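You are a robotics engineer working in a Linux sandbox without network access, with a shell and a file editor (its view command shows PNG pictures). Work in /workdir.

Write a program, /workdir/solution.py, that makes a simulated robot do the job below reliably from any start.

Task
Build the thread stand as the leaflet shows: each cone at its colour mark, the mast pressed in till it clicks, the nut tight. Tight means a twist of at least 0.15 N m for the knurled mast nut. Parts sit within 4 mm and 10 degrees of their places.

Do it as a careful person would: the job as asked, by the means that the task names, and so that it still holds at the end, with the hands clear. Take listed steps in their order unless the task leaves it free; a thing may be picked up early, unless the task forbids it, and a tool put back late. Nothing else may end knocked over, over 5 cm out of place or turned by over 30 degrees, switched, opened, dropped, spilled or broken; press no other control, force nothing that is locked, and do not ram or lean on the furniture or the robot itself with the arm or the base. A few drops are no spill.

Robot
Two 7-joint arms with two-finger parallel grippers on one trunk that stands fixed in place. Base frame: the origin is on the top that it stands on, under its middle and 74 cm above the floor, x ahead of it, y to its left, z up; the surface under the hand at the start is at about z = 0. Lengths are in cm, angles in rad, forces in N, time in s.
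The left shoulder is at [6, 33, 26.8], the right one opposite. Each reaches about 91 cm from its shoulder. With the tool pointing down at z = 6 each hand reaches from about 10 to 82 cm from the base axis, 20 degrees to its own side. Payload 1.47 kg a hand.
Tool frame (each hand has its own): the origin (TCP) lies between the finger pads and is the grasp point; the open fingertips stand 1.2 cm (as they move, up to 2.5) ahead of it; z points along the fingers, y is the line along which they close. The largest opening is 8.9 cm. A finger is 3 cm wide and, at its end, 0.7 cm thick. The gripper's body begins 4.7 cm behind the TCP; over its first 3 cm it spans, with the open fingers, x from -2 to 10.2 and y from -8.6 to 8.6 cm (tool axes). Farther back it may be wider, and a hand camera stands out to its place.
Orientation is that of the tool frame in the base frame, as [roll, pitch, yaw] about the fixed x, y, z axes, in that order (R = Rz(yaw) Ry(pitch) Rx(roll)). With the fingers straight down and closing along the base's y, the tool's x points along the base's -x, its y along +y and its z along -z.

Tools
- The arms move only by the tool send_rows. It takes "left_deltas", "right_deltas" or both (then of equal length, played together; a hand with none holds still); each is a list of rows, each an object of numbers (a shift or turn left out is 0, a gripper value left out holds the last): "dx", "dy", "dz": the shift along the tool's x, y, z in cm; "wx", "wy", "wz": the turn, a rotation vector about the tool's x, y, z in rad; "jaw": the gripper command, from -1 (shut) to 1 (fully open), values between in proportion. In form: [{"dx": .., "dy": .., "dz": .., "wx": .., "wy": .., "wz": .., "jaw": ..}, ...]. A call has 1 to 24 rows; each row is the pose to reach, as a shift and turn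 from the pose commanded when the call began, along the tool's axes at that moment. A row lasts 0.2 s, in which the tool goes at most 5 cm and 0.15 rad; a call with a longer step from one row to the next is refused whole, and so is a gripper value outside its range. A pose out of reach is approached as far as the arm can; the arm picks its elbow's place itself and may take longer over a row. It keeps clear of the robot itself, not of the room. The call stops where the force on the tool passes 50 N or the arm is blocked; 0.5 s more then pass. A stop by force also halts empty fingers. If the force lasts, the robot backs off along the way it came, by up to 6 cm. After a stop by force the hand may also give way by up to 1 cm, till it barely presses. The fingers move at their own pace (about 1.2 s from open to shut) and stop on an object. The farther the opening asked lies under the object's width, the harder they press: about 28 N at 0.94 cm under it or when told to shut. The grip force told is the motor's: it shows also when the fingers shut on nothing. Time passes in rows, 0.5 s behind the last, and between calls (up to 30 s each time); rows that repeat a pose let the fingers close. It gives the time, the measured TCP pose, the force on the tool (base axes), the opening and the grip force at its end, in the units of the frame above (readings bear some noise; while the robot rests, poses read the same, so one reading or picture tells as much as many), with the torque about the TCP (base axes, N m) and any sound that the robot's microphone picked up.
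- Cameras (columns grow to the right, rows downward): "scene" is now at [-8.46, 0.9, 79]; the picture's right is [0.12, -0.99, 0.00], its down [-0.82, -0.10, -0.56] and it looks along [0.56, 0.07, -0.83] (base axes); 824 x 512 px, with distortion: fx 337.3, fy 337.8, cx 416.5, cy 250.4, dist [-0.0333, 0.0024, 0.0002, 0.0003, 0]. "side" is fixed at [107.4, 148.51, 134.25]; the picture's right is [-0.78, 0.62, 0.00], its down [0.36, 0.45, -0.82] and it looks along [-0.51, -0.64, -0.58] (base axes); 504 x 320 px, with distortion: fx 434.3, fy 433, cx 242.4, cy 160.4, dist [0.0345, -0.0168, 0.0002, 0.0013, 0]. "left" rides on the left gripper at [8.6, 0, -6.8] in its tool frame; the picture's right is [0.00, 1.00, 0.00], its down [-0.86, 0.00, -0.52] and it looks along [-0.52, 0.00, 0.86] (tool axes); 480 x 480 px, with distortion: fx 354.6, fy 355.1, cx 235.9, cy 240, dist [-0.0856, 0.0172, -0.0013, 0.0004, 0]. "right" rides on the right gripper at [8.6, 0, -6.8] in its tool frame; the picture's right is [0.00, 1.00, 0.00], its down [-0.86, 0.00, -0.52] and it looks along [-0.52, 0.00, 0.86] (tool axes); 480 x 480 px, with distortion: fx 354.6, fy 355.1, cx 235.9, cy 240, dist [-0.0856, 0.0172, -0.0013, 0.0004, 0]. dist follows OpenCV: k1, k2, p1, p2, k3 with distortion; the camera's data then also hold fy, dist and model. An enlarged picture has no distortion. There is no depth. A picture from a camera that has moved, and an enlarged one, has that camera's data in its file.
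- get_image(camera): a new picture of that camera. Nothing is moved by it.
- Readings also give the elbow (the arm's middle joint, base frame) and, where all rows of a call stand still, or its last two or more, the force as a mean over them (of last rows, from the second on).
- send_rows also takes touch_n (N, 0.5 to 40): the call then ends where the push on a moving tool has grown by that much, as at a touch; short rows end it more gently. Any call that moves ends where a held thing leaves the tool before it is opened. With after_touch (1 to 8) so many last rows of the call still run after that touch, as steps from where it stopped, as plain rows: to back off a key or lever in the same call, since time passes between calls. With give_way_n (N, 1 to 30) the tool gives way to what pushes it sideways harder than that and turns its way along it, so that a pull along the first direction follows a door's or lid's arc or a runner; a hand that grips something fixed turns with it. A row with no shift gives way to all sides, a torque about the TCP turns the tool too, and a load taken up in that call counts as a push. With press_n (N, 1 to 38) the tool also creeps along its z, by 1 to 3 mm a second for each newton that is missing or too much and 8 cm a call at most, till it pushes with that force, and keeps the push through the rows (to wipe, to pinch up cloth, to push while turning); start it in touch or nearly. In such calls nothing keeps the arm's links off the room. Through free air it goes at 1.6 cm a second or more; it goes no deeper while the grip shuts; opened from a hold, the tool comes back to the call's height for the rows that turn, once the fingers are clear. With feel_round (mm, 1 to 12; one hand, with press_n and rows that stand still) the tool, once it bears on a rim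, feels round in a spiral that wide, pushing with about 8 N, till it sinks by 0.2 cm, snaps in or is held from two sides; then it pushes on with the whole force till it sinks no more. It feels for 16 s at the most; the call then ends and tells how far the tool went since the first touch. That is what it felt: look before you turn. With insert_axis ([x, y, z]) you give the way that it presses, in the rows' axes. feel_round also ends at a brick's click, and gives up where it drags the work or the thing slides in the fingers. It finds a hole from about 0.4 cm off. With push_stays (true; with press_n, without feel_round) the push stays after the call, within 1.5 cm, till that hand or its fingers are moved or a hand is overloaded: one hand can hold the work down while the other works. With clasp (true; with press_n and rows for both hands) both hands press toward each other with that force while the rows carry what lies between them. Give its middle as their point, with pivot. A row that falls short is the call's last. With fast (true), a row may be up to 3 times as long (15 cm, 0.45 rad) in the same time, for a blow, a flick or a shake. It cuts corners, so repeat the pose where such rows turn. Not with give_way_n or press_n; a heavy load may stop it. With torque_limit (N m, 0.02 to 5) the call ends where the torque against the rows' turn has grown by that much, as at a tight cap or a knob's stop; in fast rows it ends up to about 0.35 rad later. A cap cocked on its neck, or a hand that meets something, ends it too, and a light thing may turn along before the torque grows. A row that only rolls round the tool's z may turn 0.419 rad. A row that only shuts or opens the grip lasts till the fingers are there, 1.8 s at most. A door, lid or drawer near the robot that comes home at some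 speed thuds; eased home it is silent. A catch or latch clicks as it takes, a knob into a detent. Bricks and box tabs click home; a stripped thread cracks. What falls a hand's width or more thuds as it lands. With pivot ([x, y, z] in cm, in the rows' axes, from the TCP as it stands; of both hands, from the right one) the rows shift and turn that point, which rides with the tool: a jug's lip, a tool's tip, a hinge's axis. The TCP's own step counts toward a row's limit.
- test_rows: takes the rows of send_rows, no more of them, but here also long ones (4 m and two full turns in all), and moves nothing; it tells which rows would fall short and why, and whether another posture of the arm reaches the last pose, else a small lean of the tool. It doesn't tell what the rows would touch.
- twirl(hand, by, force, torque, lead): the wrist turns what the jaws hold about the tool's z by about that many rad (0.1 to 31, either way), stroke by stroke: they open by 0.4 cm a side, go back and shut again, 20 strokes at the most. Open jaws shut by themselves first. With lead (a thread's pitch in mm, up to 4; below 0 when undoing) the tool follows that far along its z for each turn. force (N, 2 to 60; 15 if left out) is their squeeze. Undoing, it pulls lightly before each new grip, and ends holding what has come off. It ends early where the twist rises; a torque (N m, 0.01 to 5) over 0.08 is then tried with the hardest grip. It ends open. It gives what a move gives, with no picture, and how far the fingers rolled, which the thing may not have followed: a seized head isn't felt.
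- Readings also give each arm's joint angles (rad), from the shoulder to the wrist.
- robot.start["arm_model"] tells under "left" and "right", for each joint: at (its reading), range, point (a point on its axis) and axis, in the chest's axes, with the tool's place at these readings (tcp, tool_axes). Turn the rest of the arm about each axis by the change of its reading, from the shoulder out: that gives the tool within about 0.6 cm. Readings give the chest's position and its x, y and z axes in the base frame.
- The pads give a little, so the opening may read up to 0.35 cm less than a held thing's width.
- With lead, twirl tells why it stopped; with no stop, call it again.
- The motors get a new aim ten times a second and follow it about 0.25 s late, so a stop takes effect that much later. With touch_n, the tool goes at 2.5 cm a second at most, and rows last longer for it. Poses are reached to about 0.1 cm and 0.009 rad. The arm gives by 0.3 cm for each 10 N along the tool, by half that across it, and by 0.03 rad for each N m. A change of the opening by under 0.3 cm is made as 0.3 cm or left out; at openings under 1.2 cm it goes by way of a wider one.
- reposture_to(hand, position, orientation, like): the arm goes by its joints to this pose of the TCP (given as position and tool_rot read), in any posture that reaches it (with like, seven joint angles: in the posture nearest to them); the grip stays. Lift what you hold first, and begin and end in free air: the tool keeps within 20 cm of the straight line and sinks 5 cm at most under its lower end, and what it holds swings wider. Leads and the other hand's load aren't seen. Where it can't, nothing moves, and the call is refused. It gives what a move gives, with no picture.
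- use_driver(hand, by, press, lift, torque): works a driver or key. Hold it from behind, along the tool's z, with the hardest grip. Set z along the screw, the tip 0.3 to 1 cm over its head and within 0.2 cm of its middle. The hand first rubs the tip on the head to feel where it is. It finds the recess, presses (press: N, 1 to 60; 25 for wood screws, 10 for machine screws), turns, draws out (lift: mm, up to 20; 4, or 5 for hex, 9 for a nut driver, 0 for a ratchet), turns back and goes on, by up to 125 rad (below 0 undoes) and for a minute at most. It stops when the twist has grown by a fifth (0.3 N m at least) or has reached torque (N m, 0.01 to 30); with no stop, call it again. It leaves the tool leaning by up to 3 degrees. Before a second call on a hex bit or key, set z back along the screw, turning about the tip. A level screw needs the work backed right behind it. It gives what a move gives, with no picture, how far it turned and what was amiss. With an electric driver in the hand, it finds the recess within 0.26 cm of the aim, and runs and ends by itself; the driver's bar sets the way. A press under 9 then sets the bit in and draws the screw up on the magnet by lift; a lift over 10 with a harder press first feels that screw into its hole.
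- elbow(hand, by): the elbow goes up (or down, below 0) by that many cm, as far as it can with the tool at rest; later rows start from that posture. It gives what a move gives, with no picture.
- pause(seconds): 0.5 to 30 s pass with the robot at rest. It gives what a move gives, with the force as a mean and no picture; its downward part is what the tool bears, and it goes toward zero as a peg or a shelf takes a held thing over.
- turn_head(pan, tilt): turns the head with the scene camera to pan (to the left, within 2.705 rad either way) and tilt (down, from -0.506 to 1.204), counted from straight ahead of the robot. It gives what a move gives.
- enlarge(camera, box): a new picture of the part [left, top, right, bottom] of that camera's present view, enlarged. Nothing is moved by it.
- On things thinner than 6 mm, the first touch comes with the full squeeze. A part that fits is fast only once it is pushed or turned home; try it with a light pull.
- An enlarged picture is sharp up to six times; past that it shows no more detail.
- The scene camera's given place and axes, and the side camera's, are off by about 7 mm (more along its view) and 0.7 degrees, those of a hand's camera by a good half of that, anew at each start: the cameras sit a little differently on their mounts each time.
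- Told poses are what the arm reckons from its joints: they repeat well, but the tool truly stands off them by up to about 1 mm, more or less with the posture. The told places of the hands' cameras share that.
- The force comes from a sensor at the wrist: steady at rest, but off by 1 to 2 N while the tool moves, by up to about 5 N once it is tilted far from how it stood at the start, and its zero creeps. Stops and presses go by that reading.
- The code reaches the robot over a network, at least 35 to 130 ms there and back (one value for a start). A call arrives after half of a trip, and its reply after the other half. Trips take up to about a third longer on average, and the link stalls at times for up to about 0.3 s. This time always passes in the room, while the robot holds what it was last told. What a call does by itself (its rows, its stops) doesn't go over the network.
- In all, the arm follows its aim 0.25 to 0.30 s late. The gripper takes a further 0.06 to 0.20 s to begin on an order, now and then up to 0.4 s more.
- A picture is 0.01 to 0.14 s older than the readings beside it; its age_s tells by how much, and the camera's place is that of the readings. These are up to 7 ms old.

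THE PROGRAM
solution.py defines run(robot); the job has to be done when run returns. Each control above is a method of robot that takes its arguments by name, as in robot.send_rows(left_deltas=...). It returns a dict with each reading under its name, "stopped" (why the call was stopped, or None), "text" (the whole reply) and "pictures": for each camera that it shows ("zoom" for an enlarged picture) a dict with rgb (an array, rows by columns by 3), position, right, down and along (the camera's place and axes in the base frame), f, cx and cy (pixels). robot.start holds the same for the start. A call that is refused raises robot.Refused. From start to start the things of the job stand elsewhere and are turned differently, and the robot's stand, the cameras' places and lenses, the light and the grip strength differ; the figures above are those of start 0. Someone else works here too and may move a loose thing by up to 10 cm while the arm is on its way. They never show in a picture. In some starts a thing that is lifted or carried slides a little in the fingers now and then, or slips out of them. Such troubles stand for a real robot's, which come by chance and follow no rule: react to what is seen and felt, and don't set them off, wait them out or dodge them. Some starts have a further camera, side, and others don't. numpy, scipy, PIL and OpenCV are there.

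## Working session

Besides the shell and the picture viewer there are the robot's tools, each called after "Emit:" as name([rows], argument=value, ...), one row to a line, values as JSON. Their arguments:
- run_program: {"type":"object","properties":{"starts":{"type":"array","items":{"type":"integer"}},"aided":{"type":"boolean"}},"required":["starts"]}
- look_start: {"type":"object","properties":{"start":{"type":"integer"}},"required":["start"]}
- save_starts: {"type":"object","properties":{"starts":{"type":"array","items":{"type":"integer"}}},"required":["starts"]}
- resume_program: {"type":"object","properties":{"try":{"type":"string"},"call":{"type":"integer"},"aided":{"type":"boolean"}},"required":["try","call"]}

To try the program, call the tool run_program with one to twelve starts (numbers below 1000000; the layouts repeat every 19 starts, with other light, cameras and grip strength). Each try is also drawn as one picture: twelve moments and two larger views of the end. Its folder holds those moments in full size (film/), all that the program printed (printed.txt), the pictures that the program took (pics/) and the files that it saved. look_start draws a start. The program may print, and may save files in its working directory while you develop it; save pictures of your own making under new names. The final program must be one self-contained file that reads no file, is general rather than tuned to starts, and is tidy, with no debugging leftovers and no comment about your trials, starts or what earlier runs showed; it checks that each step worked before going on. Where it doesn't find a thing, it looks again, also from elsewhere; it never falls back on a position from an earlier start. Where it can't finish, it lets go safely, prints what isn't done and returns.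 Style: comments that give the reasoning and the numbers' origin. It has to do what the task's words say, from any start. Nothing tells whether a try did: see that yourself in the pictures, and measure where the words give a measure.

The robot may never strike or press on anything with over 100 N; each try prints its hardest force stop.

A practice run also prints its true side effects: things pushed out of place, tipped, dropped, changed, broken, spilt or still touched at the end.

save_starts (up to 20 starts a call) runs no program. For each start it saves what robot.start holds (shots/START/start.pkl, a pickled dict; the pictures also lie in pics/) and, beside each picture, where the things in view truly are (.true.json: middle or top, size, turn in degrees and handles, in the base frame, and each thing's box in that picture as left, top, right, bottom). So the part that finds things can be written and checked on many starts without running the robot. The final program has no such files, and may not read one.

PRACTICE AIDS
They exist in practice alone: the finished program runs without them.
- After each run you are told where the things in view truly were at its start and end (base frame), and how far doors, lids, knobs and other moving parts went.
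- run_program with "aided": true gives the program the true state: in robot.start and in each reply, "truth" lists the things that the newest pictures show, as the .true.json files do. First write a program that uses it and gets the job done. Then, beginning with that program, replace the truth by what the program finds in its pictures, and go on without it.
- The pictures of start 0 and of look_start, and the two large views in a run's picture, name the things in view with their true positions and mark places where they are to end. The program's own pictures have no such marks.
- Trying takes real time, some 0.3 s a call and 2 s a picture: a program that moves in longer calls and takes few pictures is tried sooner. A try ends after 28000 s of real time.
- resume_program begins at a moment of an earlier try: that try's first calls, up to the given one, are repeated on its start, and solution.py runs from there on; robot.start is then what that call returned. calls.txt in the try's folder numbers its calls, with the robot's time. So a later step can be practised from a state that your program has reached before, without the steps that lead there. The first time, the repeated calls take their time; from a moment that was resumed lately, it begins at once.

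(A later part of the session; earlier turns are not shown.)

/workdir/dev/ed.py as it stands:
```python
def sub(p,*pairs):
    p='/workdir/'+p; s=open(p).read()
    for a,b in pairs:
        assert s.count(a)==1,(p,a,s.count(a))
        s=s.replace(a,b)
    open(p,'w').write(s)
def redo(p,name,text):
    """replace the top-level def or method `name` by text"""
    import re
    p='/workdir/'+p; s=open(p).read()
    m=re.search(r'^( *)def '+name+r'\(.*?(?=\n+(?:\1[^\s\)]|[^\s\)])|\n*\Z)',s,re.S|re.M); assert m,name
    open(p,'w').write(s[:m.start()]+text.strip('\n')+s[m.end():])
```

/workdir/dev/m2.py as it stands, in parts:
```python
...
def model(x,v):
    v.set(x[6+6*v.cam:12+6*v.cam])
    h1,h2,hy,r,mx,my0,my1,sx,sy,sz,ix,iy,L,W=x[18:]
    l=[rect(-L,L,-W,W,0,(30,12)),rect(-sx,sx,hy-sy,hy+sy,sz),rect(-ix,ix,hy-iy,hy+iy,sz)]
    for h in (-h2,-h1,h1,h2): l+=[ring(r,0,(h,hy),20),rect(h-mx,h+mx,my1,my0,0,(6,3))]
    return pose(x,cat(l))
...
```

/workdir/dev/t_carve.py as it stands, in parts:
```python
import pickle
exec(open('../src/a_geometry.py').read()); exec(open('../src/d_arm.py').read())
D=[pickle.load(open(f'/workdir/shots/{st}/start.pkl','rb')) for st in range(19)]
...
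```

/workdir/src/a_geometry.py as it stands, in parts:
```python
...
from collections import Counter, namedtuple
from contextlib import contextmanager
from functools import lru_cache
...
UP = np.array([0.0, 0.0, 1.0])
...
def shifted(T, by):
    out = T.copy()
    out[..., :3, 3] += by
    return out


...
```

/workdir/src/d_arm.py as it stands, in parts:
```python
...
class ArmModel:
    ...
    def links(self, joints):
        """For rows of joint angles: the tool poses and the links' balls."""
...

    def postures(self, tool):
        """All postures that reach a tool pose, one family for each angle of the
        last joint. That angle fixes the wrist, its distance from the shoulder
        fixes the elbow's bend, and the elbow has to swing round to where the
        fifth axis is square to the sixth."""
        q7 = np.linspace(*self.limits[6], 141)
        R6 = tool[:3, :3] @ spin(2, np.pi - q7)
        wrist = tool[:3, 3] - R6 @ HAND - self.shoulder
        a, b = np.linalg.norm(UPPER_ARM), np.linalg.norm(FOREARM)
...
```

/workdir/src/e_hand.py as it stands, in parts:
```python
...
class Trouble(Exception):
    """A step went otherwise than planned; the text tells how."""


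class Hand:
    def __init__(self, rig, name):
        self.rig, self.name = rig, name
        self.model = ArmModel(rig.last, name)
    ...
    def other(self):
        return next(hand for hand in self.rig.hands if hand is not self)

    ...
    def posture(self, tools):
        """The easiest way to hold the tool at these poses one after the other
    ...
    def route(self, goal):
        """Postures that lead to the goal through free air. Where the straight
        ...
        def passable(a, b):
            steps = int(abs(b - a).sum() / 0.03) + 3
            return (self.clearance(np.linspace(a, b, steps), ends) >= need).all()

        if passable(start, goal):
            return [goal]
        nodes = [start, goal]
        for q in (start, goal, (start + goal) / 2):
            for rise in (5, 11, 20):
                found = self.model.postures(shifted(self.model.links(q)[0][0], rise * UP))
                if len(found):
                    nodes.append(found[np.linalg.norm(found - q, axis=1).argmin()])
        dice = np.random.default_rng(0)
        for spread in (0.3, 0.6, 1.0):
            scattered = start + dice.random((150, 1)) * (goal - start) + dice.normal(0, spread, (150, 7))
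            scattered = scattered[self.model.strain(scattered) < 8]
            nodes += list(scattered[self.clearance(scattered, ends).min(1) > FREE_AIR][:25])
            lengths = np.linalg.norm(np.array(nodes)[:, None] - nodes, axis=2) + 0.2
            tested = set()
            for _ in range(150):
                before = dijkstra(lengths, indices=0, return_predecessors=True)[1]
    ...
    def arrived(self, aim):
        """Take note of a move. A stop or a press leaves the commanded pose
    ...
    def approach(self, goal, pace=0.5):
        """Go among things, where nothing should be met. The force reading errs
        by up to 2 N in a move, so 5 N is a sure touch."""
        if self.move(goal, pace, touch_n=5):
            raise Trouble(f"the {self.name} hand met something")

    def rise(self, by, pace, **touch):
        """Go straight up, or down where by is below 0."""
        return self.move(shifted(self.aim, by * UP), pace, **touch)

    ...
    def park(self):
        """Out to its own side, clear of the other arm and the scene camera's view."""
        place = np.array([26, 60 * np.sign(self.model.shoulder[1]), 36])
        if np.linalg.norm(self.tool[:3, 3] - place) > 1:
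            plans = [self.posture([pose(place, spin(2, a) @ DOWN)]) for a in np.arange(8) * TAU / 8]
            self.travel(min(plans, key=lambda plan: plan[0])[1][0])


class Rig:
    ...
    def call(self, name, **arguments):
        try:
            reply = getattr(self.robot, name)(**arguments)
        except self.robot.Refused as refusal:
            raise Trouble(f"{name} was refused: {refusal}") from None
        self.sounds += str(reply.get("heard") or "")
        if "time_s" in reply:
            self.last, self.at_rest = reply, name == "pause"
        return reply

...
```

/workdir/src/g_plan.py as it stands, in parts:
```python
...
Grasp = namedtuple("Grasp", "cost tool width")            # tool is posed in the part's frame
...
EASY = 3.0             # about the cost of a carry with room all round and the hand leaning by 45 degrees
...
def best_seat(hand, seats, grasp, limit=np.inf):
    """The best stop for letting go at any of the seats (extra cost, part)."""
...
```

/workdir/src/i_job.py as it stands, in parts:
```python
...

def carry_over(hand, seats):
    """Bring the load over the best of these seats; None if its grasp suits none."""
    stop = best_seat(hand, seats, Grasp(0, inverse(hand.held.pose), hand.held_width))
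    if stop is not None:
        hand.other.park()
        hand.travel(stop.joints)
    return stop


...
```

```bash
cd /workdir; cut -c1-200 runs/018_*/log.txt | head -150
```

```text
   aim reset [ 1.2 -1.7  0.2] [-3.6   4.    2.21]
   aim reset [ 0.8  1.6 -0.6] [-1.59 -2.   -0.21]
ok [ 0.35 -0.28 -0.46  2.17 -0.81  0.52  0.56] -> [ 0.55  0.19 -0.21  2.25 -1.19 -0.63  0.79] [ 0.46  0.19 -0.11  2.25 -1.19 -0.62  0.78] [50.9  -3.43 26.05]
--- random
ok left [ 0.46  0.19 -0.11  2.25 -1.19 -0.62  0.78] [ 0.43 -0.24 -0.88  2.53  1.66  0.52  0.87] 0.4 dev 0.08
ok left [ 0.35 -0.21 -0.81  2.53  1.66  0.55  0.89] [ 2.51 -1.2  -1.91  0.78 -0.45  2.53  0.74] 2.1 dev 0.01
ok left [ 2.5  -1.2  -1.92  0.78 -0.45  2.52  0.74] [ 0.67 -0.05 -0.31  2.12 -0.51  1.71 -0.61] 0.2 dev 0.02
ok left [ 0.69 -0.05 -0.34  2.12 -0.51  1.71 -0.61] [ 0.22 -0.33  0.23  2.66  2.49  0.31 -2.53] 0.7 dev 0.05
ok left [ 0.17 -0.34  0.28  2.66  2.48  0.32 -2.5 ] [ 0.95  0.68 -0.11  1.04 -0.36  2.11 -0.61] 0.2 dev 0.03
ok left [ 0.97  0.69 -0.13  1.03 -0.35  2.11 -0.62] [ 0.36 -0.25 -0.64  2.55  1.9   0.74  0.7 ] 0.4 dev 0.01
ok left [ 0.37 -0.25 -0.65  2.55  1.9   0.74  0.7 ] [ 0.95 -0.66 -0.18  2.76 -1.08  1.   -1.35] 0.3 dev 0.03
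ok left [ 0.92 -0.65 -0.15  2.75 -1.06  0.99 -1.36] [ 0.51  0.44 -0.66  1.53  0.81  1.87 -2.4 ] 0.3 dev 0.07
ok left [ 0.46  0.42 -0.59  1.53  0.79  1.85 -2.39] [ 0.81  0.71 -0.7   1.52 -0.47  1.59  2.14] 0.4 dev 0.00
ok left [ 0.81  0.71 -0.71  1.52 -0.47  1.59  2.14] [ 1.22  0.64 -0.26  1.67 -1.02  1.56  2.31] 0.1 dev 0.00
ok left [ 1.22  0.64 -0.26  1.67 -1.02  1.56  2.31] [ 1.94 -1.6  -1.35  1.34 -0.58  1.76 -1.44] 0.7 dev 0.01
ok left [ 1.93 -1.6  -1.35  1.34 -0.58  1.76 -1.43] [ 1.03  0.25 -1.35  2.25  1.54  0.48 -1.66] 0.6 dev 0.06
ok left [ 0.98  0.21 -1.29  2.25  1.51  0.44 -1.65] [ 0.63  0.11 -0.24  2.08 -1.02  0.43 -1.75] 0.2 dev 0.07
ok left [ 0.7   0.11 -0.31  2.09 -1.02  0.42 -1.74] [ 0.82  0.15 -0.68  2.03 -1.2   0.92  1.92] 0.3 dev 0.05
ok left [ 0.78  0.14 -0.64  2.02 -1.21  0.93  1.93] [ 0.4  -0.34 -0.9   2.57  0.98  1.02  0.96] 0.3 dev 0.02
ok left [ 0.38 -0.33 -0.89  2.57  0.98  1.03  0.95] [ 1.06 -0.12 -1.15  2.34  1.45  0.69  1.05] 0.4 dev 0.06
ok left [ 0.99 -0.1  -1.09  2.34  1.45  0.71  1.05] [ 0.51  0.58 -0.51  1.4   1.02  1.58 -2.05] 0.6 dev 0.02
ok left [ 0.5   0.58 -0.49  1.39  1.01  1.58 -2.05] [ 2.26 -1.48 -1.27  1.37 -0.7   2.16  1.44] 0.8 dev 0.06
ok left [ 2.24 -1.43 -1.32  1.38 -0.65  2.13  1.4 ] [ 0.63  0.48 -0.59  2.29 -0.86 -1.17  0.52] 0.7 dev 0.04
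ok left [ 0.59  0.46 -0.55  2.3  -0.86 -1.16  0.51] [ 0.7   0.1  -0.35  2.56 -1.13 -0.8   0.52] 0.1 dev 0.04
ok left [ 0.66  0.1  -0.32  2.56 -1.14 -0.8   0.53] [ 1.47 -1.58 -1.3   1.72 -0.56  1.44  1.96] 0.5 dev 0.06
ok left [ 1.46 -1.52 -1.34  1.73 -0.49  1.41  1.92] [ 2.29 -1.55 -1.11  1.33 -0.83  1.82  1.96] 0.6 dev 0.07
ok left [ 2.27 -1.5  -1.17  1.34 -0.77  1.78  1.93] [ 0.24  0.07 -0.17  2.1   0.61  1.55 -2.44] 0.3 dev 0.11
ok left [ 0.35  0.07 -0.28  2.1   0.61  1.55 -2.44] [ 0.57  0.31 -0.24  1.91 -0.83  1.55  2.31] 0.3 dev 0.04
ok left [ 0.6   0.31 -0.28  1.91 -0.82  1.54  2.3 ] [ 1.07 -1.54 -1.28  2.16 -0.65  1.45 -1.13] 0.5 dev 0.04
ok left [ 1.06 -1.5  -1.29  2.16 -0.62  1.44 -1.16] [ 2.79 -1.46 -1.56  1.17 -0.22  1.17 -1.4 ] 2.0 dev 0.01
ok left [ 2.79 -1.47 -1.55  1.17 -0.23  1.18 -1.39] [ 1.16 -1.03 -0.9   2.63  1.77 -0.78  0.92] 0.5 dev 0.06
ok left [ 1.12 -0.97 -0.89  2.62  1.82 -0.72  0.89] [ 0.44  0.47 -0.13  1.42  0.92  1.1   1.57] 0.4 dev 0.02
ok left [ 0.42  0.47 -0.12  1.43  0.91  1.1   1.57] [ 0.33 -0.46 -0.37  2.72  1.52  0.53 -2.09] 0.3 dev 0.03
ok left [ 0.3  -0.46 -0.34  2.72  1.53  0.54 -2.09] [ 0.25 -0.65 -0.16  2.62  0.79  1.03 -1.61] 0.1 dev 0.01
ok left [ 0.26 -0.66 -0.17  2.62  0.78  1.02 -1.61] [ 0.34  0.22 -0.29  2.06 -1.85 -0.45 -1.61] 0.3 dev 0.02
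ok left [ 0.34  0.22 -0.29  2.06 -1.84 -0.45 -1.63] [ 0.89 -1.53 -1.57  2.3  -0.29  0.92  1.75] 0.6 dev 0.08
ok left [ 0.89 -1.47 -1.59  2.3  -0.21  0.9   1.68] [ 1.2  -1.53 -1.53  2.45 -0.61  0.44 -0.96] 0.5 dev 0.01
ok left [ 1.2  -1.52 -1.53  2.45 -0.6   0.43 -0.96] [ 1.36 -0.93 -0.65  2.96 -1.84  0.95  1.83] 2.0 dev 0.05
ok left [ 1.31 -0.91 -0.62  2.96 -1.84  0.9   1.84] [ 1.24 -0.19 -0.33  2.78  0.41 -0.55 -0.31] 0.3 dev 0.06
ok left [ 1.18 -0.19 -0.28  2.78  0.38 -0.54 -0.28] [ 0.38 -0.31 -0.4   2.5  -1.7   0.62  1.96] 0.3 dev 0.01
ok left [ 0.38 -0.31 -0.39  2.5  -1.7   0.61  1.97] [ 2.25 -1.55 -1.5   1.1  -0.36  2.44 -1.79] 1.1 dev 0.02
ok left [ 2.25 -1.57 -1.48  1.1  -0.37  2.45 -1.77] [ 0.84 -0.25 -0.52  2.61 -1.85  1.1   2.36] 0.5 dev 0.03
ok left [ 0.81 -0.24 -0.48  2.61 -1.85  1.09  2.36] [ 1.95  0.04 -0.8   2.07 -0.84  1.22  1.96] 0.3 dev 0.28
ok left [ 1.67  0.02 -0.52  2.07 -0.86  1.23  1.97] [ 0.94  0.25 -0.28  2.   -1.04  0.67 -1.4 ] 0.2 dev 0.02
ok left [ 0.96  0.25 -0.3   2.   -1.03  0.67 -1.4 ] [ 0.84 -0.76 -0.68  2.85 -2.19  0.3  -1.31] 1.1 dev 0.04
ok left [ 0.81 -0.74 -0.65  2.85 -2.21  0.29 -1.27] [ 0.28  0.27 -0.66  1.84  1.08  1.14  1.31] 0.4 dev 0.05
ok left [ 0.24  0.27 -0.61  1.83  1.06  1.14  1.32] [ 2.68 -1.49 -1.58  1.65 -0.19  1.36 -1.53] 1.3 dev 0.01
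ok left [ 2.68 -1.5  -1.57  1.66 -0.2   1.36 -1.52] [ 0.45  0.14 -0.04  2.1   1.12  0.69 -1.75] 0.2 dev 0.01
ok left [ 0.45  0.14 -0.03  2.1   1.11  0.69 -1.74] [ 0.35 -0.15 -0.14  2.48 -2.37  0.62 -0.57] 0.5 dev 0.04
ok left [ 0.4  -0.15 -0.18  2.48 -2.37  0.63 -0.57] [ 0.29  0.2  -0.14  2.04 -0.87  1.89 -0.7 ] 0.1 dev 0.03
ok left [ 0.31  0.2  -0.16  2.04 -0.87  1.89 -0.7 ] [ 0.27 -0.25 -0.1   2.56 -1.89 -0.43 -1.7 ] 0.3 dev 0.04
ok left [ 0.32 -0.25 -0.14  2.55 -1.92 -0.43 -1.68] [ 0.5  -0.4  -0.24  2.59  1.98 -0.82  1.79] 0.5 dev 0.02
ok left [ 0.48 -0.41 -0.22  2.6   1.98 -0.81  1.78] [ 0.87 -0.15 -0.01  2.42 -0.88  1.18  2.18] 0.2 dev 0.05
ok left [ 0.82 -0.15  0.04  2.43 -0.88  1.18  2.18] [ 0.81  0.13 -0.74  1.86 -0.27  1.9   2.66] 0.2 dev 0.05
ok left [ 0.76  0.12 -0.69  1.86 -0.28  1.9   2.67] [ 1.42  0.07 -1.06  2.34  1.72 -0.32  1.83] 0.6 dev 0.17
ok left [ 1.26  0.04 -0.89  2.35  1.69 -0.34  1.84] [ 0.93 -0.13 -0.4   2.33 -1.13  0.79  1.79] 0.2 dev 0.11
ok left [ 1.04 -0.14 -0.5   2.33 -1.15  0.8   1.79] [ 2.89 -1.24 -1.6   0.94 -1.19  2.54  0.13] 3.9 dev 0.03
ok right [ 0.25 -0.78 -0.75  2.08 -0.5   1.67 -1.96] [ 0.37  0.28 -0.65  2.2  -1.19 -0.72 -2.27] 0.3 dev 0.08
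ok right [ 0.31  0.26 -0.57  2.21 -1.19 -0.69 -2.29] [ 2.62 -0.22 -1.41  2.28 -1.75  1.25 -0.96] 1.1 dev 0.09
ok right [ 2.52 -0.14 -1.34  2.28 -1.71  1.18 -0.95] [ 0.96  0.12 -0.09  2.05 -1.02  0.47 -1.75] 0.2 dev 0.04
ok right [ 0.92  0.12 -0.05  2.05 -1.03  0.47 -1.74] [ 1.18  0.59 -0.03  1.52 -0.84  2.04 -0.74] 0.1 dev 0.02
ok right [ 1.17  0.59 -0.01  1.51 -0.85  2.05 -0.74] [ 1.6  -0.31 -1.29  2.38  1.36  0.94 -2.23] 0.5 dev 0.03
ok right [ 1.57 -0.28 -1.26  2.38  1.37  0.96 -2.23] [0.35 0.23 0.02 1.8  0.89 1.12 1.35] 0.2 dev 0.05
ok right [ 0.39  0.22 -0.03  1.81  0.9   1.13  1.35] [ 0.4   0.22 -0.36  1.99  1.13  0.84  1.35] 0.1 dev 0.02
ok right [ 0.39  0.22 -0.34  1.99  1.13  0.83  1.36] [ 1.17 -0.46 -0.65  2.51  1.92 -0.46  1.22] 0.3 dev 0.04
ok right [ 1.13 -0.45 -0.61  2.51  1.94 -0.44  1.21] [ 0.87  0.45  0.13  1.81 -1.53  1.28  2.23] 0.3 dev 0.01
ok right [ 0.87  0.45  0.12  1.81 -1.53  1.27  2.22] [ 1.21  0.2  -1.19  2.24  1.72  1.28  0.87] 0.5 dev 0.08
ok right [ 1.14  0.17 -1.1   2.24  1.7   1.25  0.88] [ 0.56 -0.06 -0.05  2.38 -1.28  0.52 -1.35] 0.3 dev 0.06
ok right [ 0.62 -0.06 -0.11  2.38 -1.28  0.53 -1.35] [ 1.06  0.78 -0.38  1.24 -0.85  1.23  1.83] 0.5 dev 0.02
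ok right [ 1.05  0.77 -0.36  1.24 -0.86  1.23  1.83] [ 0.6  -0.27 -0.64  2.41 -1.17  1.01  1.92] 0.2 dev 0.01
ok right [ 0.6  -0.27 -0.64  2.42 -1.17  1.    1.92] [ 2.16 -1.46 -1.63  1.62 -0.16  1.17  1.61] 0.8 dev 0.02
ok right [ 2.17 -1.44 -1.65  1.61 -0.14  1.17  1.6 ] [ 1.83 -1.57 -1.57  1.85 -0.38  0.82 -1.31] 0.6 dev 0.01
ok right [ 1.83 -1.57 -1.57  1.86 -0.38  0.81 -1.31] [ 0.51  0.65 -0.45  1.5   1.04  2.17  0.65] 0.9 dev 0.01
ok right [ 0.52  0.64 -0.46  1.5   1.04  2.17  0.65] [ 0.38  0.38  0.21  1.76 -0.94  0.36 -2.05] 0.4 dev 0.02
ok right [ 0.39  0.38  0.2   1.76 -0.93  0.37 -2.06] [ 1.09  0.74 -0.23  0.88 -0.3   2.21 -0.65] 0.5 dev 0.06
ok right [ 1.07  0.73 -0.17  0.9  -0.33  2.21 -0.64] [ 1.29 -0.86 -0.5   3.05 -1.71  1.56  2.23] 3.5 dev 0.07
ok right [ 1.22 -0.83 -0.44  3.05 -1.68  1.5   2.23] [ 1.03 -1.36 -1.4   2.64 -1.62  0.44  0.35] 0.6 dev 0.02
ok right [ 1.04 -1.38 -1.4   2.64 -1.62  0.46  0.34] [ 0.65  0.64 -0.11  1.44 -0.65  1.85 -0.74] 0.3 dev 0.02
ok right [ 0.64  0.64 -0.1   1.44 -0.66  1.85 -0.74] [ 1.24  0.06 -1.16  1.99 -0.72  1.42  2.05] 0.4 dev 0.20
ok right [ 1.05  0.05 -0.96  1.99 -0.73  1.44  2.06] [ 0.52 -0.25 -0.39  2.48 -0.97  1.22 -0.96] 0.2 dev 0.02
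ok right [ 0.54 -0.25 -0.41  2.48 -0.98  1.23 -0.95] [ 0.82 -0.66 -0.5   2.71 -1.75  0.5  -1.44] 0.3 dev 0.05
ok right [ 0.77 -0.64 -0.46  2.71 -1.75  0.47 -1.43] [ 1.4  -1.45 -1.54  2.13 -0.15  1.42  1.57] 0.6 dev 0.07
ok right [ 1.4  -1.38 -1.57  2.13 -0.1   1.41  1.52] [ 0.32  0.23 -0.92  2.04  1.06  2.   -2.44] 0.4 dev 0.04
ok right [ 0.35  0.24 -0.95  2.03  1.07  2.02 -2.45] [ 1.98 -1.58 -1.15  1.57 -0.81  1.68  2.05] 0.6 dev 0.10
ok right [ 1.94 -1.48 -1.24  1.57 -0.71  1.62  1.99] [ 0.51  0.5  -0.48  1.75  0.96  2.09 -2.57] 0.4 dev 0.00
ok right [ 0.51  0.5  -0.48  1.75  0.96  2.09 -2.58] [ 2.54 -0.72 -1.27  2.51 -1.89  1.38  2.05] 1.2 dev 0.08
ok right [ 2.51 -0.64 -1.25  2.5  -1.86  1.31  2.07] [ 1.61  0.74 -1.26  1.96  1.91  1.34 -2.01] 0.7 dev 0.06
ok right [ 1.58  0.68 -1.2   1.95  1.87  1.29 -2.02] [ 0.5  -0.25 -0.08  2.51  1.07  0.81 -1.88] 0.2 dev 0.00
ok right [ 0.5  -0.25 -0.07  2.51  1.07  0.81 -1.88] [ 0.95  0.39 -0.13  1.62 -0.35  1.83 -0.52] 0.1 dev 0.04
ok right [ 0.92  0.39 -0.09  1.62 -0.36  1.83 -0.51] [ 2.08 -1.54 -1.33  1.47 -0.46  2.08 -1.57] 0.6 dev 0.02
ok right [ 2.08 -1.53 -1.34  1.47 -0.45  2.08 -1.58] [ 2.24 -1.54 -1.37  1.58 -0.47  1.74 -1.44] 0.6 dev 0.01
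ok right [ 2.25 -1.53 -1.38  1.57 -0.46  1.74 -1.45] [ 2.43 -1.55 -1.47  1.51 -0.24  1.95  1.57] 0.9 dev 0.01
ok right [ 2.43 -1.53 -1.48  1.51 -0.23  1.95  1.56] [ 0.94  0.21 -0.2   1.82 -0.74  1.41  2.05] 0.2 dev 0.00
ok right [ 0.95  0.21 -0.21  1.82 -0.74  1.41  2.05] [ 1.19  0.14 -0.82  2.26 -1.16  1.07  2.23] 0.2 dev 0.04
ok right [ 1.15  0.14 -0.78  2.26 -1.17  1.08  2.23] [ 1.65 -1.54 -1.37  1.71 -0.68  1.1  -1.  ] 0.5 dev 0.06
ok right [ 1.64 -1.49 -1.41  1.72 -0.61  1.07 -1.04] [ 0.48  0.35 -0.15  1.78 -0.84  1.63  2.27] 0.2 dev 0.01
ok right [ 0.48  0.35 -0.16  1.78 -0.83  1.63  2.27] [ 0.29 -0.51 -0.92  2.37  0.43  1.21  1.31] 0.2 dev 0.03
ok right [ 0.26 -0.48 -0.9   2.37  0.45  1.22  1.28] [ 0.59  0.34 -0.03  1.81 -0.67  1.81  2.49] 0.1 dev 0.00
ok right [ 0.59  0.34 -0.03  1.81 -0.67  1.81  2.49] [ 0.89 -0.11 -0.39  2.39 -1.22  0.69  1.83] 0.2 dev 0.05
ok right [ 0.84 -0.11 -0.34  2.39 -1.21  0.68  1.83] [ 0.89  0.6  -0.18  1.42 -0.79  2.11  2.31] 0.1 dev 0.03
ok right [ 0.91  0.59 -0.21  1.42 -0.78  2.1   2.3 ] [ 0.89  0.16 -0.32  1.89 -0.83  1.15  1.83] 0.1 dev 0.06
ok right [ 0.83  0.16 -0.26  1.89 -0.85  1.16  1.84] [ 0.33 -0.46 -0.75  2.4   0.58  0.89 -1.57] 0.3 dev 0.00
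ok right [ 0.33 -0.46 -0.75  2.4   0.59  0.89 -1.57] [ 0.86  0.1  -0.75  2.04 -0.9   0.62 -1.7 ] 0.2 dev 0.05
ok right [ 0.81  0.09 -0.7   2.04 -0.91  0.62 -1.69] [ 1.15  0.62 -1.23  1.92  1.79  1.28  1.18] 0.6 dev 0.07
ok right [ 1.11  0.56 -1.17  1.92  1.75  1.22  1.17] [ 0.98  0.49 -1.02  1.97  1.8   1.5   0.96] 0.3 dev 0.04
ok right [ 0.95  0.46 -0.98  1.98  1.78  1.46  0.95] [ 0.97  0.72 -0.11  1.22 -0.5   1.78 -0.79] 0.2 dev 0.00
ok right [ 0.97  0.72 -0.1   1.21 -0.5   1.78 -0.78] [ 1.19  0.26 -0.39  2.08 -1.4   1.21 -0.87] 0.2 dev 0.04
ok right [ 1.16  0.26 -0.34  2.07 -1.4   1.22 -0.87] [ 0.41  0.05 -0.81  2.03  0.99  0.82 -1.57] 0.3 dev 0.10
   aim reset [-1.66  0.04 -0.94] [ 1.54 -2.    2.  ]
ok right [ 0.31  0.04 -0.71  2.03  0.99  0.82 -1.57] [ 0.62  0.21 -0.04  1.88  0.85  1.28 -2.01] 0.1 dev 0.02
ok right [ 0.6   0.21 -0.01  1.88  0.85  1.27 -2.  ] [ 0.56  0.44 -0.01  1.9   1.72  1.03 -2.31] 0.2 dev 0.03
ok right [ 0.54  0.44  0.02  1.9   1.71  1.02 -2.31] [ 1.3   0.48 -0.21  1.71 -0.93  1.8  -0.83] 0.2 dev 0.02
```

```bash
cd /workdir; cp -r src tmp/src_ctx5; python3 - <<'E'
exec(open('/workdir/dev/ed.py').read())
sub('src/e_hand.py',('''    """A step went otherwise than planned; the text tells how."""
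''','''    """A step went otherwise than planned; the text tells how."""


class Refusal(Trouble):
    """The robot refused a call, so nothing has moved."""
'''),
('''            raise Trouble(f"{name} was refused: {refusal}") from None''','''            raise Refusal(f"{name} was refused: {refusal}") from None'''),
('''            for rise in (5, 11, 20):
                found = self.model.postures(shifted(self.model.links(q)[0][0], rise * UP))
                if len(found):
                    nodes.append(found[np.linalg.norm(found - q, axis=1).argmin()])
''','''            nodes += [self.model.raised(q, rise) for rise in (5, 11, 20)]
'''))
redo('src/e_hand.py','travel','''
    def follow(self, legs):
        """Go from posture to posture. The robot keeps the tool within 20 cm of
        the straight line and 5 cm under its lower end, so each leg is cut till
        it stays well inside that and is followed as it was planned."""
        for _ in range(60):
            if not legs:
                return
            places = self.model.links(np.linspace(self.joints, legs[0], 15))[0][:, :3, 3]
            stray = np.linalg.norm(places - np.linspace(places[0], places[-1], 15), axis=1).max()
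            if stray > 12 or places[:, 2].min() < places[[0, -1], 2].min() - 3:
                legs.insert(0, (self.joints + legs[0]) / 2)
                continue
            q = legs.pop(0)
            tool = self.model.tool(q)
            reply = self.rig.call("reposture_to", hand=self.name, position=tool[:3, 3].tolist(), like=q.tolist(),
                                  orientation=Rotation.from_matrix(tool[:3, :3]).as_euler("xyz").tolist())
            self.free_height = tool[2, 3]
            self.arrived(tool)
            if reply["stopped"]:
                self.free_height = self.aim[2, 3] + 3
                raise Trouble(f"the {self.name} arm was stopped on its way: {reply['stopped']}")
        raise Trouble(f"the {self.name} arm doesn't follow its way")

    def travel(self, goal):
        """Go through free air to a posture. The robot checks each leg with
        margins of its own. Where it refuses one, the way is laid higher, and
        its ends are made straight up and down."""
        heights = self.aim[2, 3], self.model.tool(goal)[2, 3]
        for extra in (0, 5, 12):
            if extra and self.aim[2, 3] < heights[0] + extra:
                self.rise(heights[0] + extra - self.aim[2, 3], 1.5)
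            with suppress(Refusal):
                self.follow(self.route(self.model.raised(goal, extra) if extra else goal))
                if extra:
                    self.approach(self.model.tool(goal))
                self.free_height = heights[1]
                return
        raise Trouble(f"the robot finds no way for the {self.name} arm")
''')
sub('src/d_arm.py',('''    def postures(self, tool):''','''    def tool(self, joints):
        return self.links(joints)[0][0]

    def raised(self, joints, by):
        """The nearest posture that has the tool so much higher, if there is one."""
        found = self.postures(shifted(self.tool(joints), by * UP))
        return min(found, key=lambda q: np.linalg.norm(q - joints), default=joints)

    def postures(self, tool):'''))
sub('src/a_geometry.py',('import contextmanager','import contextmanager, suppress'))
redo('src/i_job.py','carry_over','''
def carry_over(hand, *choices):
    """Bring the load over a seat that its grasp suits, or give None. Each choice
    is a list of seats; the first easy one is taken, else the least hard."""
    grasp, best = Grasp(0, inverse(hand.held.pose), hand.held_width), None
    for seats in choices:
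        best = best_seat(hand, seats, grasp, best.cost if best else np.inf) or best
        if best and best.cost < EASY:
            break
    if best:
        hand.other.park()
        hand.travel(best.joints)
    return best
''')
E
sed -n 1,30p src/a_geometry.py; sed -n 110,260p src/c_vision.py
```

```text
import itertools
from collections import Counter, namedtuple
from contextlib import contextmanager, suppress
from functools import lru_cache

import cv2
import numpy as np
from numpy.linalg import inv as inverse
from scipy.ndimage import gaussian_filter1d, maximum_filter
from scipy.optimize import least_squares
from scipy.sparse.csgraph import dijkstra
from scipy.spatial.transform import Rotation

UP = np.array([0.0, 0.0, 1.0])
TAU = 2 * np.pi


# ---------------------------------------------------------------------------
# Geometry. Lengths are in cm, angles in rad, poses are 4 x 4 matrices.
# ---------------------------------------------------------------------------

def spin(axis, angle):
    """Rotation matrices about axis 0, 1 or 2, for one angle or an array."""
    angle = np.asarray(angle, float)
    i, j = (axis + 1) % 3, (axis + 2) % 3
    out = np.zeros(angle.shape + (3, 3))
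    out[..., axis, axis] = 1
    out[..., i, i] = out[..., j, j] = np.cos(angle)
    out[..., j, i] = np.sin(angle)
    out[..., i, j] = -np.sin(angle)

    def likeness(self, colour):
        """For each pixel, from 0 to 1, how well it has that colour."""
        if self.tints is None:
            level = np.log(cv2.GaussianBlur(self.rgb, (0, 0), 1.0) + 10)
            tints = np.stack([level[..., 0] - level[..., 1], level[..., 2] - level[..., 1], level[..., 1]], -1)
            places = table_grid(1.5)
            places = places[self.shows(places)]
            top = sample(tints, self.project(places)) if len(places) > 20 else tints[::9, ::9].reshape(-1, 3)
            # Bare wood is the warmest wide area; only small parts are warmer.
            order = np.argsort(top[:, 0] - top[:, 1])
            self.tints = tints - np.median(top[order[int(0.65 * len(top)):int(0.92 * len(top))]], 0)
        if self.liked[0] != colour:
            low, high = np.array(COLOURS[colour], np.float32).T
            off = np.maximum(np.maximum(low - self.tints, self.tints - high), 0) / np.float32([0.025, 0.035, 0.15])
            self.liked = colour, np.exp(-(off ** 2).sum(2))
        return self.liked[1]

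    def field(self, spread):
        """The direction of the edges at each pixel, as a doubled angle so that
        light on dark and dark on light count alike. Its length nears 1 where
        the brightness steps by well over 5 %, whatever the light."""
        spread = 0.7 * 1.4 ** round(np.log(max(spread, 0.7) / 0.7) / np.log(1.4))
        if spread not in self.fields:
            level = cv2.GaussianBlur(np.log(self.rgb + 20), (0, 0), 0.8)
            gx, gy = (cv2.Sobel(level, -1, dx, 1 - dx, scale=0.125) for dx in (1, 0))
            parts = np.stack([(gx * gx - gy * gy).mean(2), (2 * gx * gy).mean(2), (gx * gx + gy * gy).mean(2)], -1)
            parts = cv2.GaussianBlur(parts, (0, 0), spread)
            self.fields[spread] = parts[..., :2] / (parts[..., 2:] + 0.012 ** 2 / max(spread, 1.0))
        return self.fields[spread]

    def agreement(self, at, normals, spread):
        """For each edge point, from -1 to 1: does an edge run that way there?"""
        doubled = np.stack([normals[..., 0] ** 2 - normals[..., 1] ** 2, 2 * normals[..., 0] * normals[..., 1]], -1)
        return (sample(self.field(spread), at) * doubled).sum(-1) * self.inside(at, 1)

    def nearest_edges(self, at, normals, reach):
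        """Search across each edge point for the strongest step within reach
        pixels. Gives the places found and a weight for each, 0 for none."""
        steps = np.arange(-reach - 3, reach + 3.01, 0.5)
        across = at[:, None] + steps[:, None] * normals[:, None]
        way = np.c_[normals[:, 1], -normals[:, 0]][:, None]
        profile = sum(sample(self.rgb, across + k * way) for k in (-2.0, -0.7, 0.7, 2.0)) / 4
        slope = np.linalg.norm(gaussian_filter1d(profile, 1.4, axis=1, order=1), axis=2)
        contrast = slope / (profile.mean(2) + 20)
        peak = (slope[:, 1:-1] > slope[:, :-2]) & (slope[:, 1:-1] >= slope[:, 2:]) & (abs(steps[1:-1]) <= reach)
        merit = peak * np.sqrt(contrast[:, 1:-1]) * np.exp(-(steps[1:-1] / reach) ** 2)
        rows, i = np.arange(len(at)), merit.argmax(1) + 1
        before, top, after = slope[rows, i - 1], slope[rows, i], slope[rows, i + 1]
        offset = steps[i] + np.clip(0.25 * (before - after) / (before - 2 * top + after - 1e-9), -0.25, 0.25)
        weight = np.clip((contrast[rows, i] - 0.008) / 0.03, 0, 1) * (merit.max(1) > 0)
        return at + offset[:, None] * normals, weight


def support(thing, views, others=()):
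    """How well the pictures' edges bear a guess out, from 0 for none to 1, and
    the share of its edges that the best picture shows."""
    values, share = [], 0.0
    for view in views:
        every = thing.shape.edges(undo(thing.pose, view.eye[:3, 3]))
        edges = every[view.shows(apply(thing.pose, every[:, :3]), others)]
        share = max(share, len(edges) / max(len(every), 1))
        if len(edges):
            values.append(view.agreement(*view.outline(thing.pose, edges), 0.03 * view.scale(thing.middle)))
    return (float(np.concatenate(values).mean()) if values else 0.0), share


def best_shift(sightings, reach, axes=np.eye(3)[:2]):
    """The common shift, by up to reach along two axes, that lays the things'
    edges best on the pictures, and how well they agree then. sightings are
    (view, thing, others). This takes a guess near enough for fit_edges."""
    total, scale = np.zeros(3), sightings[0][0].scale(sightings[0][1].middle)
    while True:
        step = max(reach / 14, 0.03, 0.7 / scale)
        ticks = np.arange(-reach, reach + step / 2, step)
        shifts = total + np.stack(np.meshgrid(ticks, ticks), -1).reshape(-1, 2) @ axes
        agreed = []
        for view, thing, others in sightings:
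            edges = view.edges(thing.at(shifted(thing.pose, total)), others)
            if len(edges) >= 8:
                edges = edges[::len(edges) // 250 + 1]
                at = view.project(apply(thing.pose, edges[:, :3]) + shifts[:, None])
                spread = 0.6 * step * view.scale(thing.middle)
                agreed.append(view.agreement(at, view.outline(thing.pose, edges)[1], spread))
        if not agreed:
            return total, 0.0
        score = np.hstack(agreed).mean(1)
        total, reach = shifts[score.argmax()], 2.5 * step
        if step <= max(0.05, 1 / scale):
            return total, score.max()


def slide(thing, view, reach, others=()):
    """The thing shifted over the table to where it fits the picture best."""
    return thing.at(shifted(thing.pose, best_shift([(view, thing, others)], reach)[0]))


def fit_edges(sightings, place, sigma, reaches, start=None):
    """Least squares over parameters x, each with its prior spread in sigma.
    sightings are (view, thing, others); place(x, k) gives the k-th sighting's
    eye and the thing's pose. Each round pairs the edge points anew with what
    the picture has within that round's reach (cm)."""
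    sigma = np.asarray(sigma, float)
    free = np.flatnonzero(sigma > 0)
    x = np.zeros(len(sigma)) if start is None else start.copy()
    for reach in reaches:
        pairs = []
        for k, (view, thing, others) in enumerate(sightings):
            eye, where = place(x, k)
            # A changed eye is put on the thing, so that the view can stay as it is.
            seen = thing.at(view.eye @ inverse(eye) @ where)
            edges = view.edges(seen, others)
            if len(edges):
                at, normals = view.outline(seen.pose, edges)
                found, weight = view.nearest_edges(at, normals, max(2.0, reach * view.scale(seen.middle)))
                pairs.append((k, view, edges[:, :3], found, normals, weight))
        if not pairs:
            break

        def misses(x):
            out = []
            for k, view, points, found, normals, _ in pairs:
                eye, where = place(x, k)
                out.append(((view.project(apply(where, points), eye) - found) * normals).sum(1))
            return np.concatenate(out)

        miss, weight = misses(x), np.concatenate([p[-1] for p in pairs])
        if (weight > 0).sum() < 6:
            break
        J = np.stack([(misses(x + 1e-4 * np.eye(len(x))[i]) - miss) / 1e-4 for i in free], 1)
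        prior, step = 1 / sigma[free] ** 2, np.zeros(len(free))
        for _ in range(8):
            left = miss + J @ step
            spread = max(0.4, 1.5 * np.median(abs(left[weight > 0])))
            # Neighbouring points err together, so about eight count as one.
            w = weight / (spread ** 2 + left ** 2) / 8
            step = np.linalg.solve(J.T @ (w[:, None] * J) + np.diag(prior), -J.T @ (w * miss) - prior * x[free])
        x[free] += step
    return x


def refine(thing, views, sigma, others=(), reaches=(0.15, 0.1, 0.06, 0.05), axes=None):
    """The thing fitted to the pictures. sigma tells how far it may shift along,
    and turn about, the axes (the base frame's, if none are given)."""
    frame, eyes = pose(thing.middle, axes), [view.eye for view in views]
    x = fit_edges([(view, thing, others) for view in views],
                  lambda x, k: (eyes[k], about(frame, x) @ thing.pose), sigma, reaches)
    return thing.at(about(frame, x) @ thing.pose)
```

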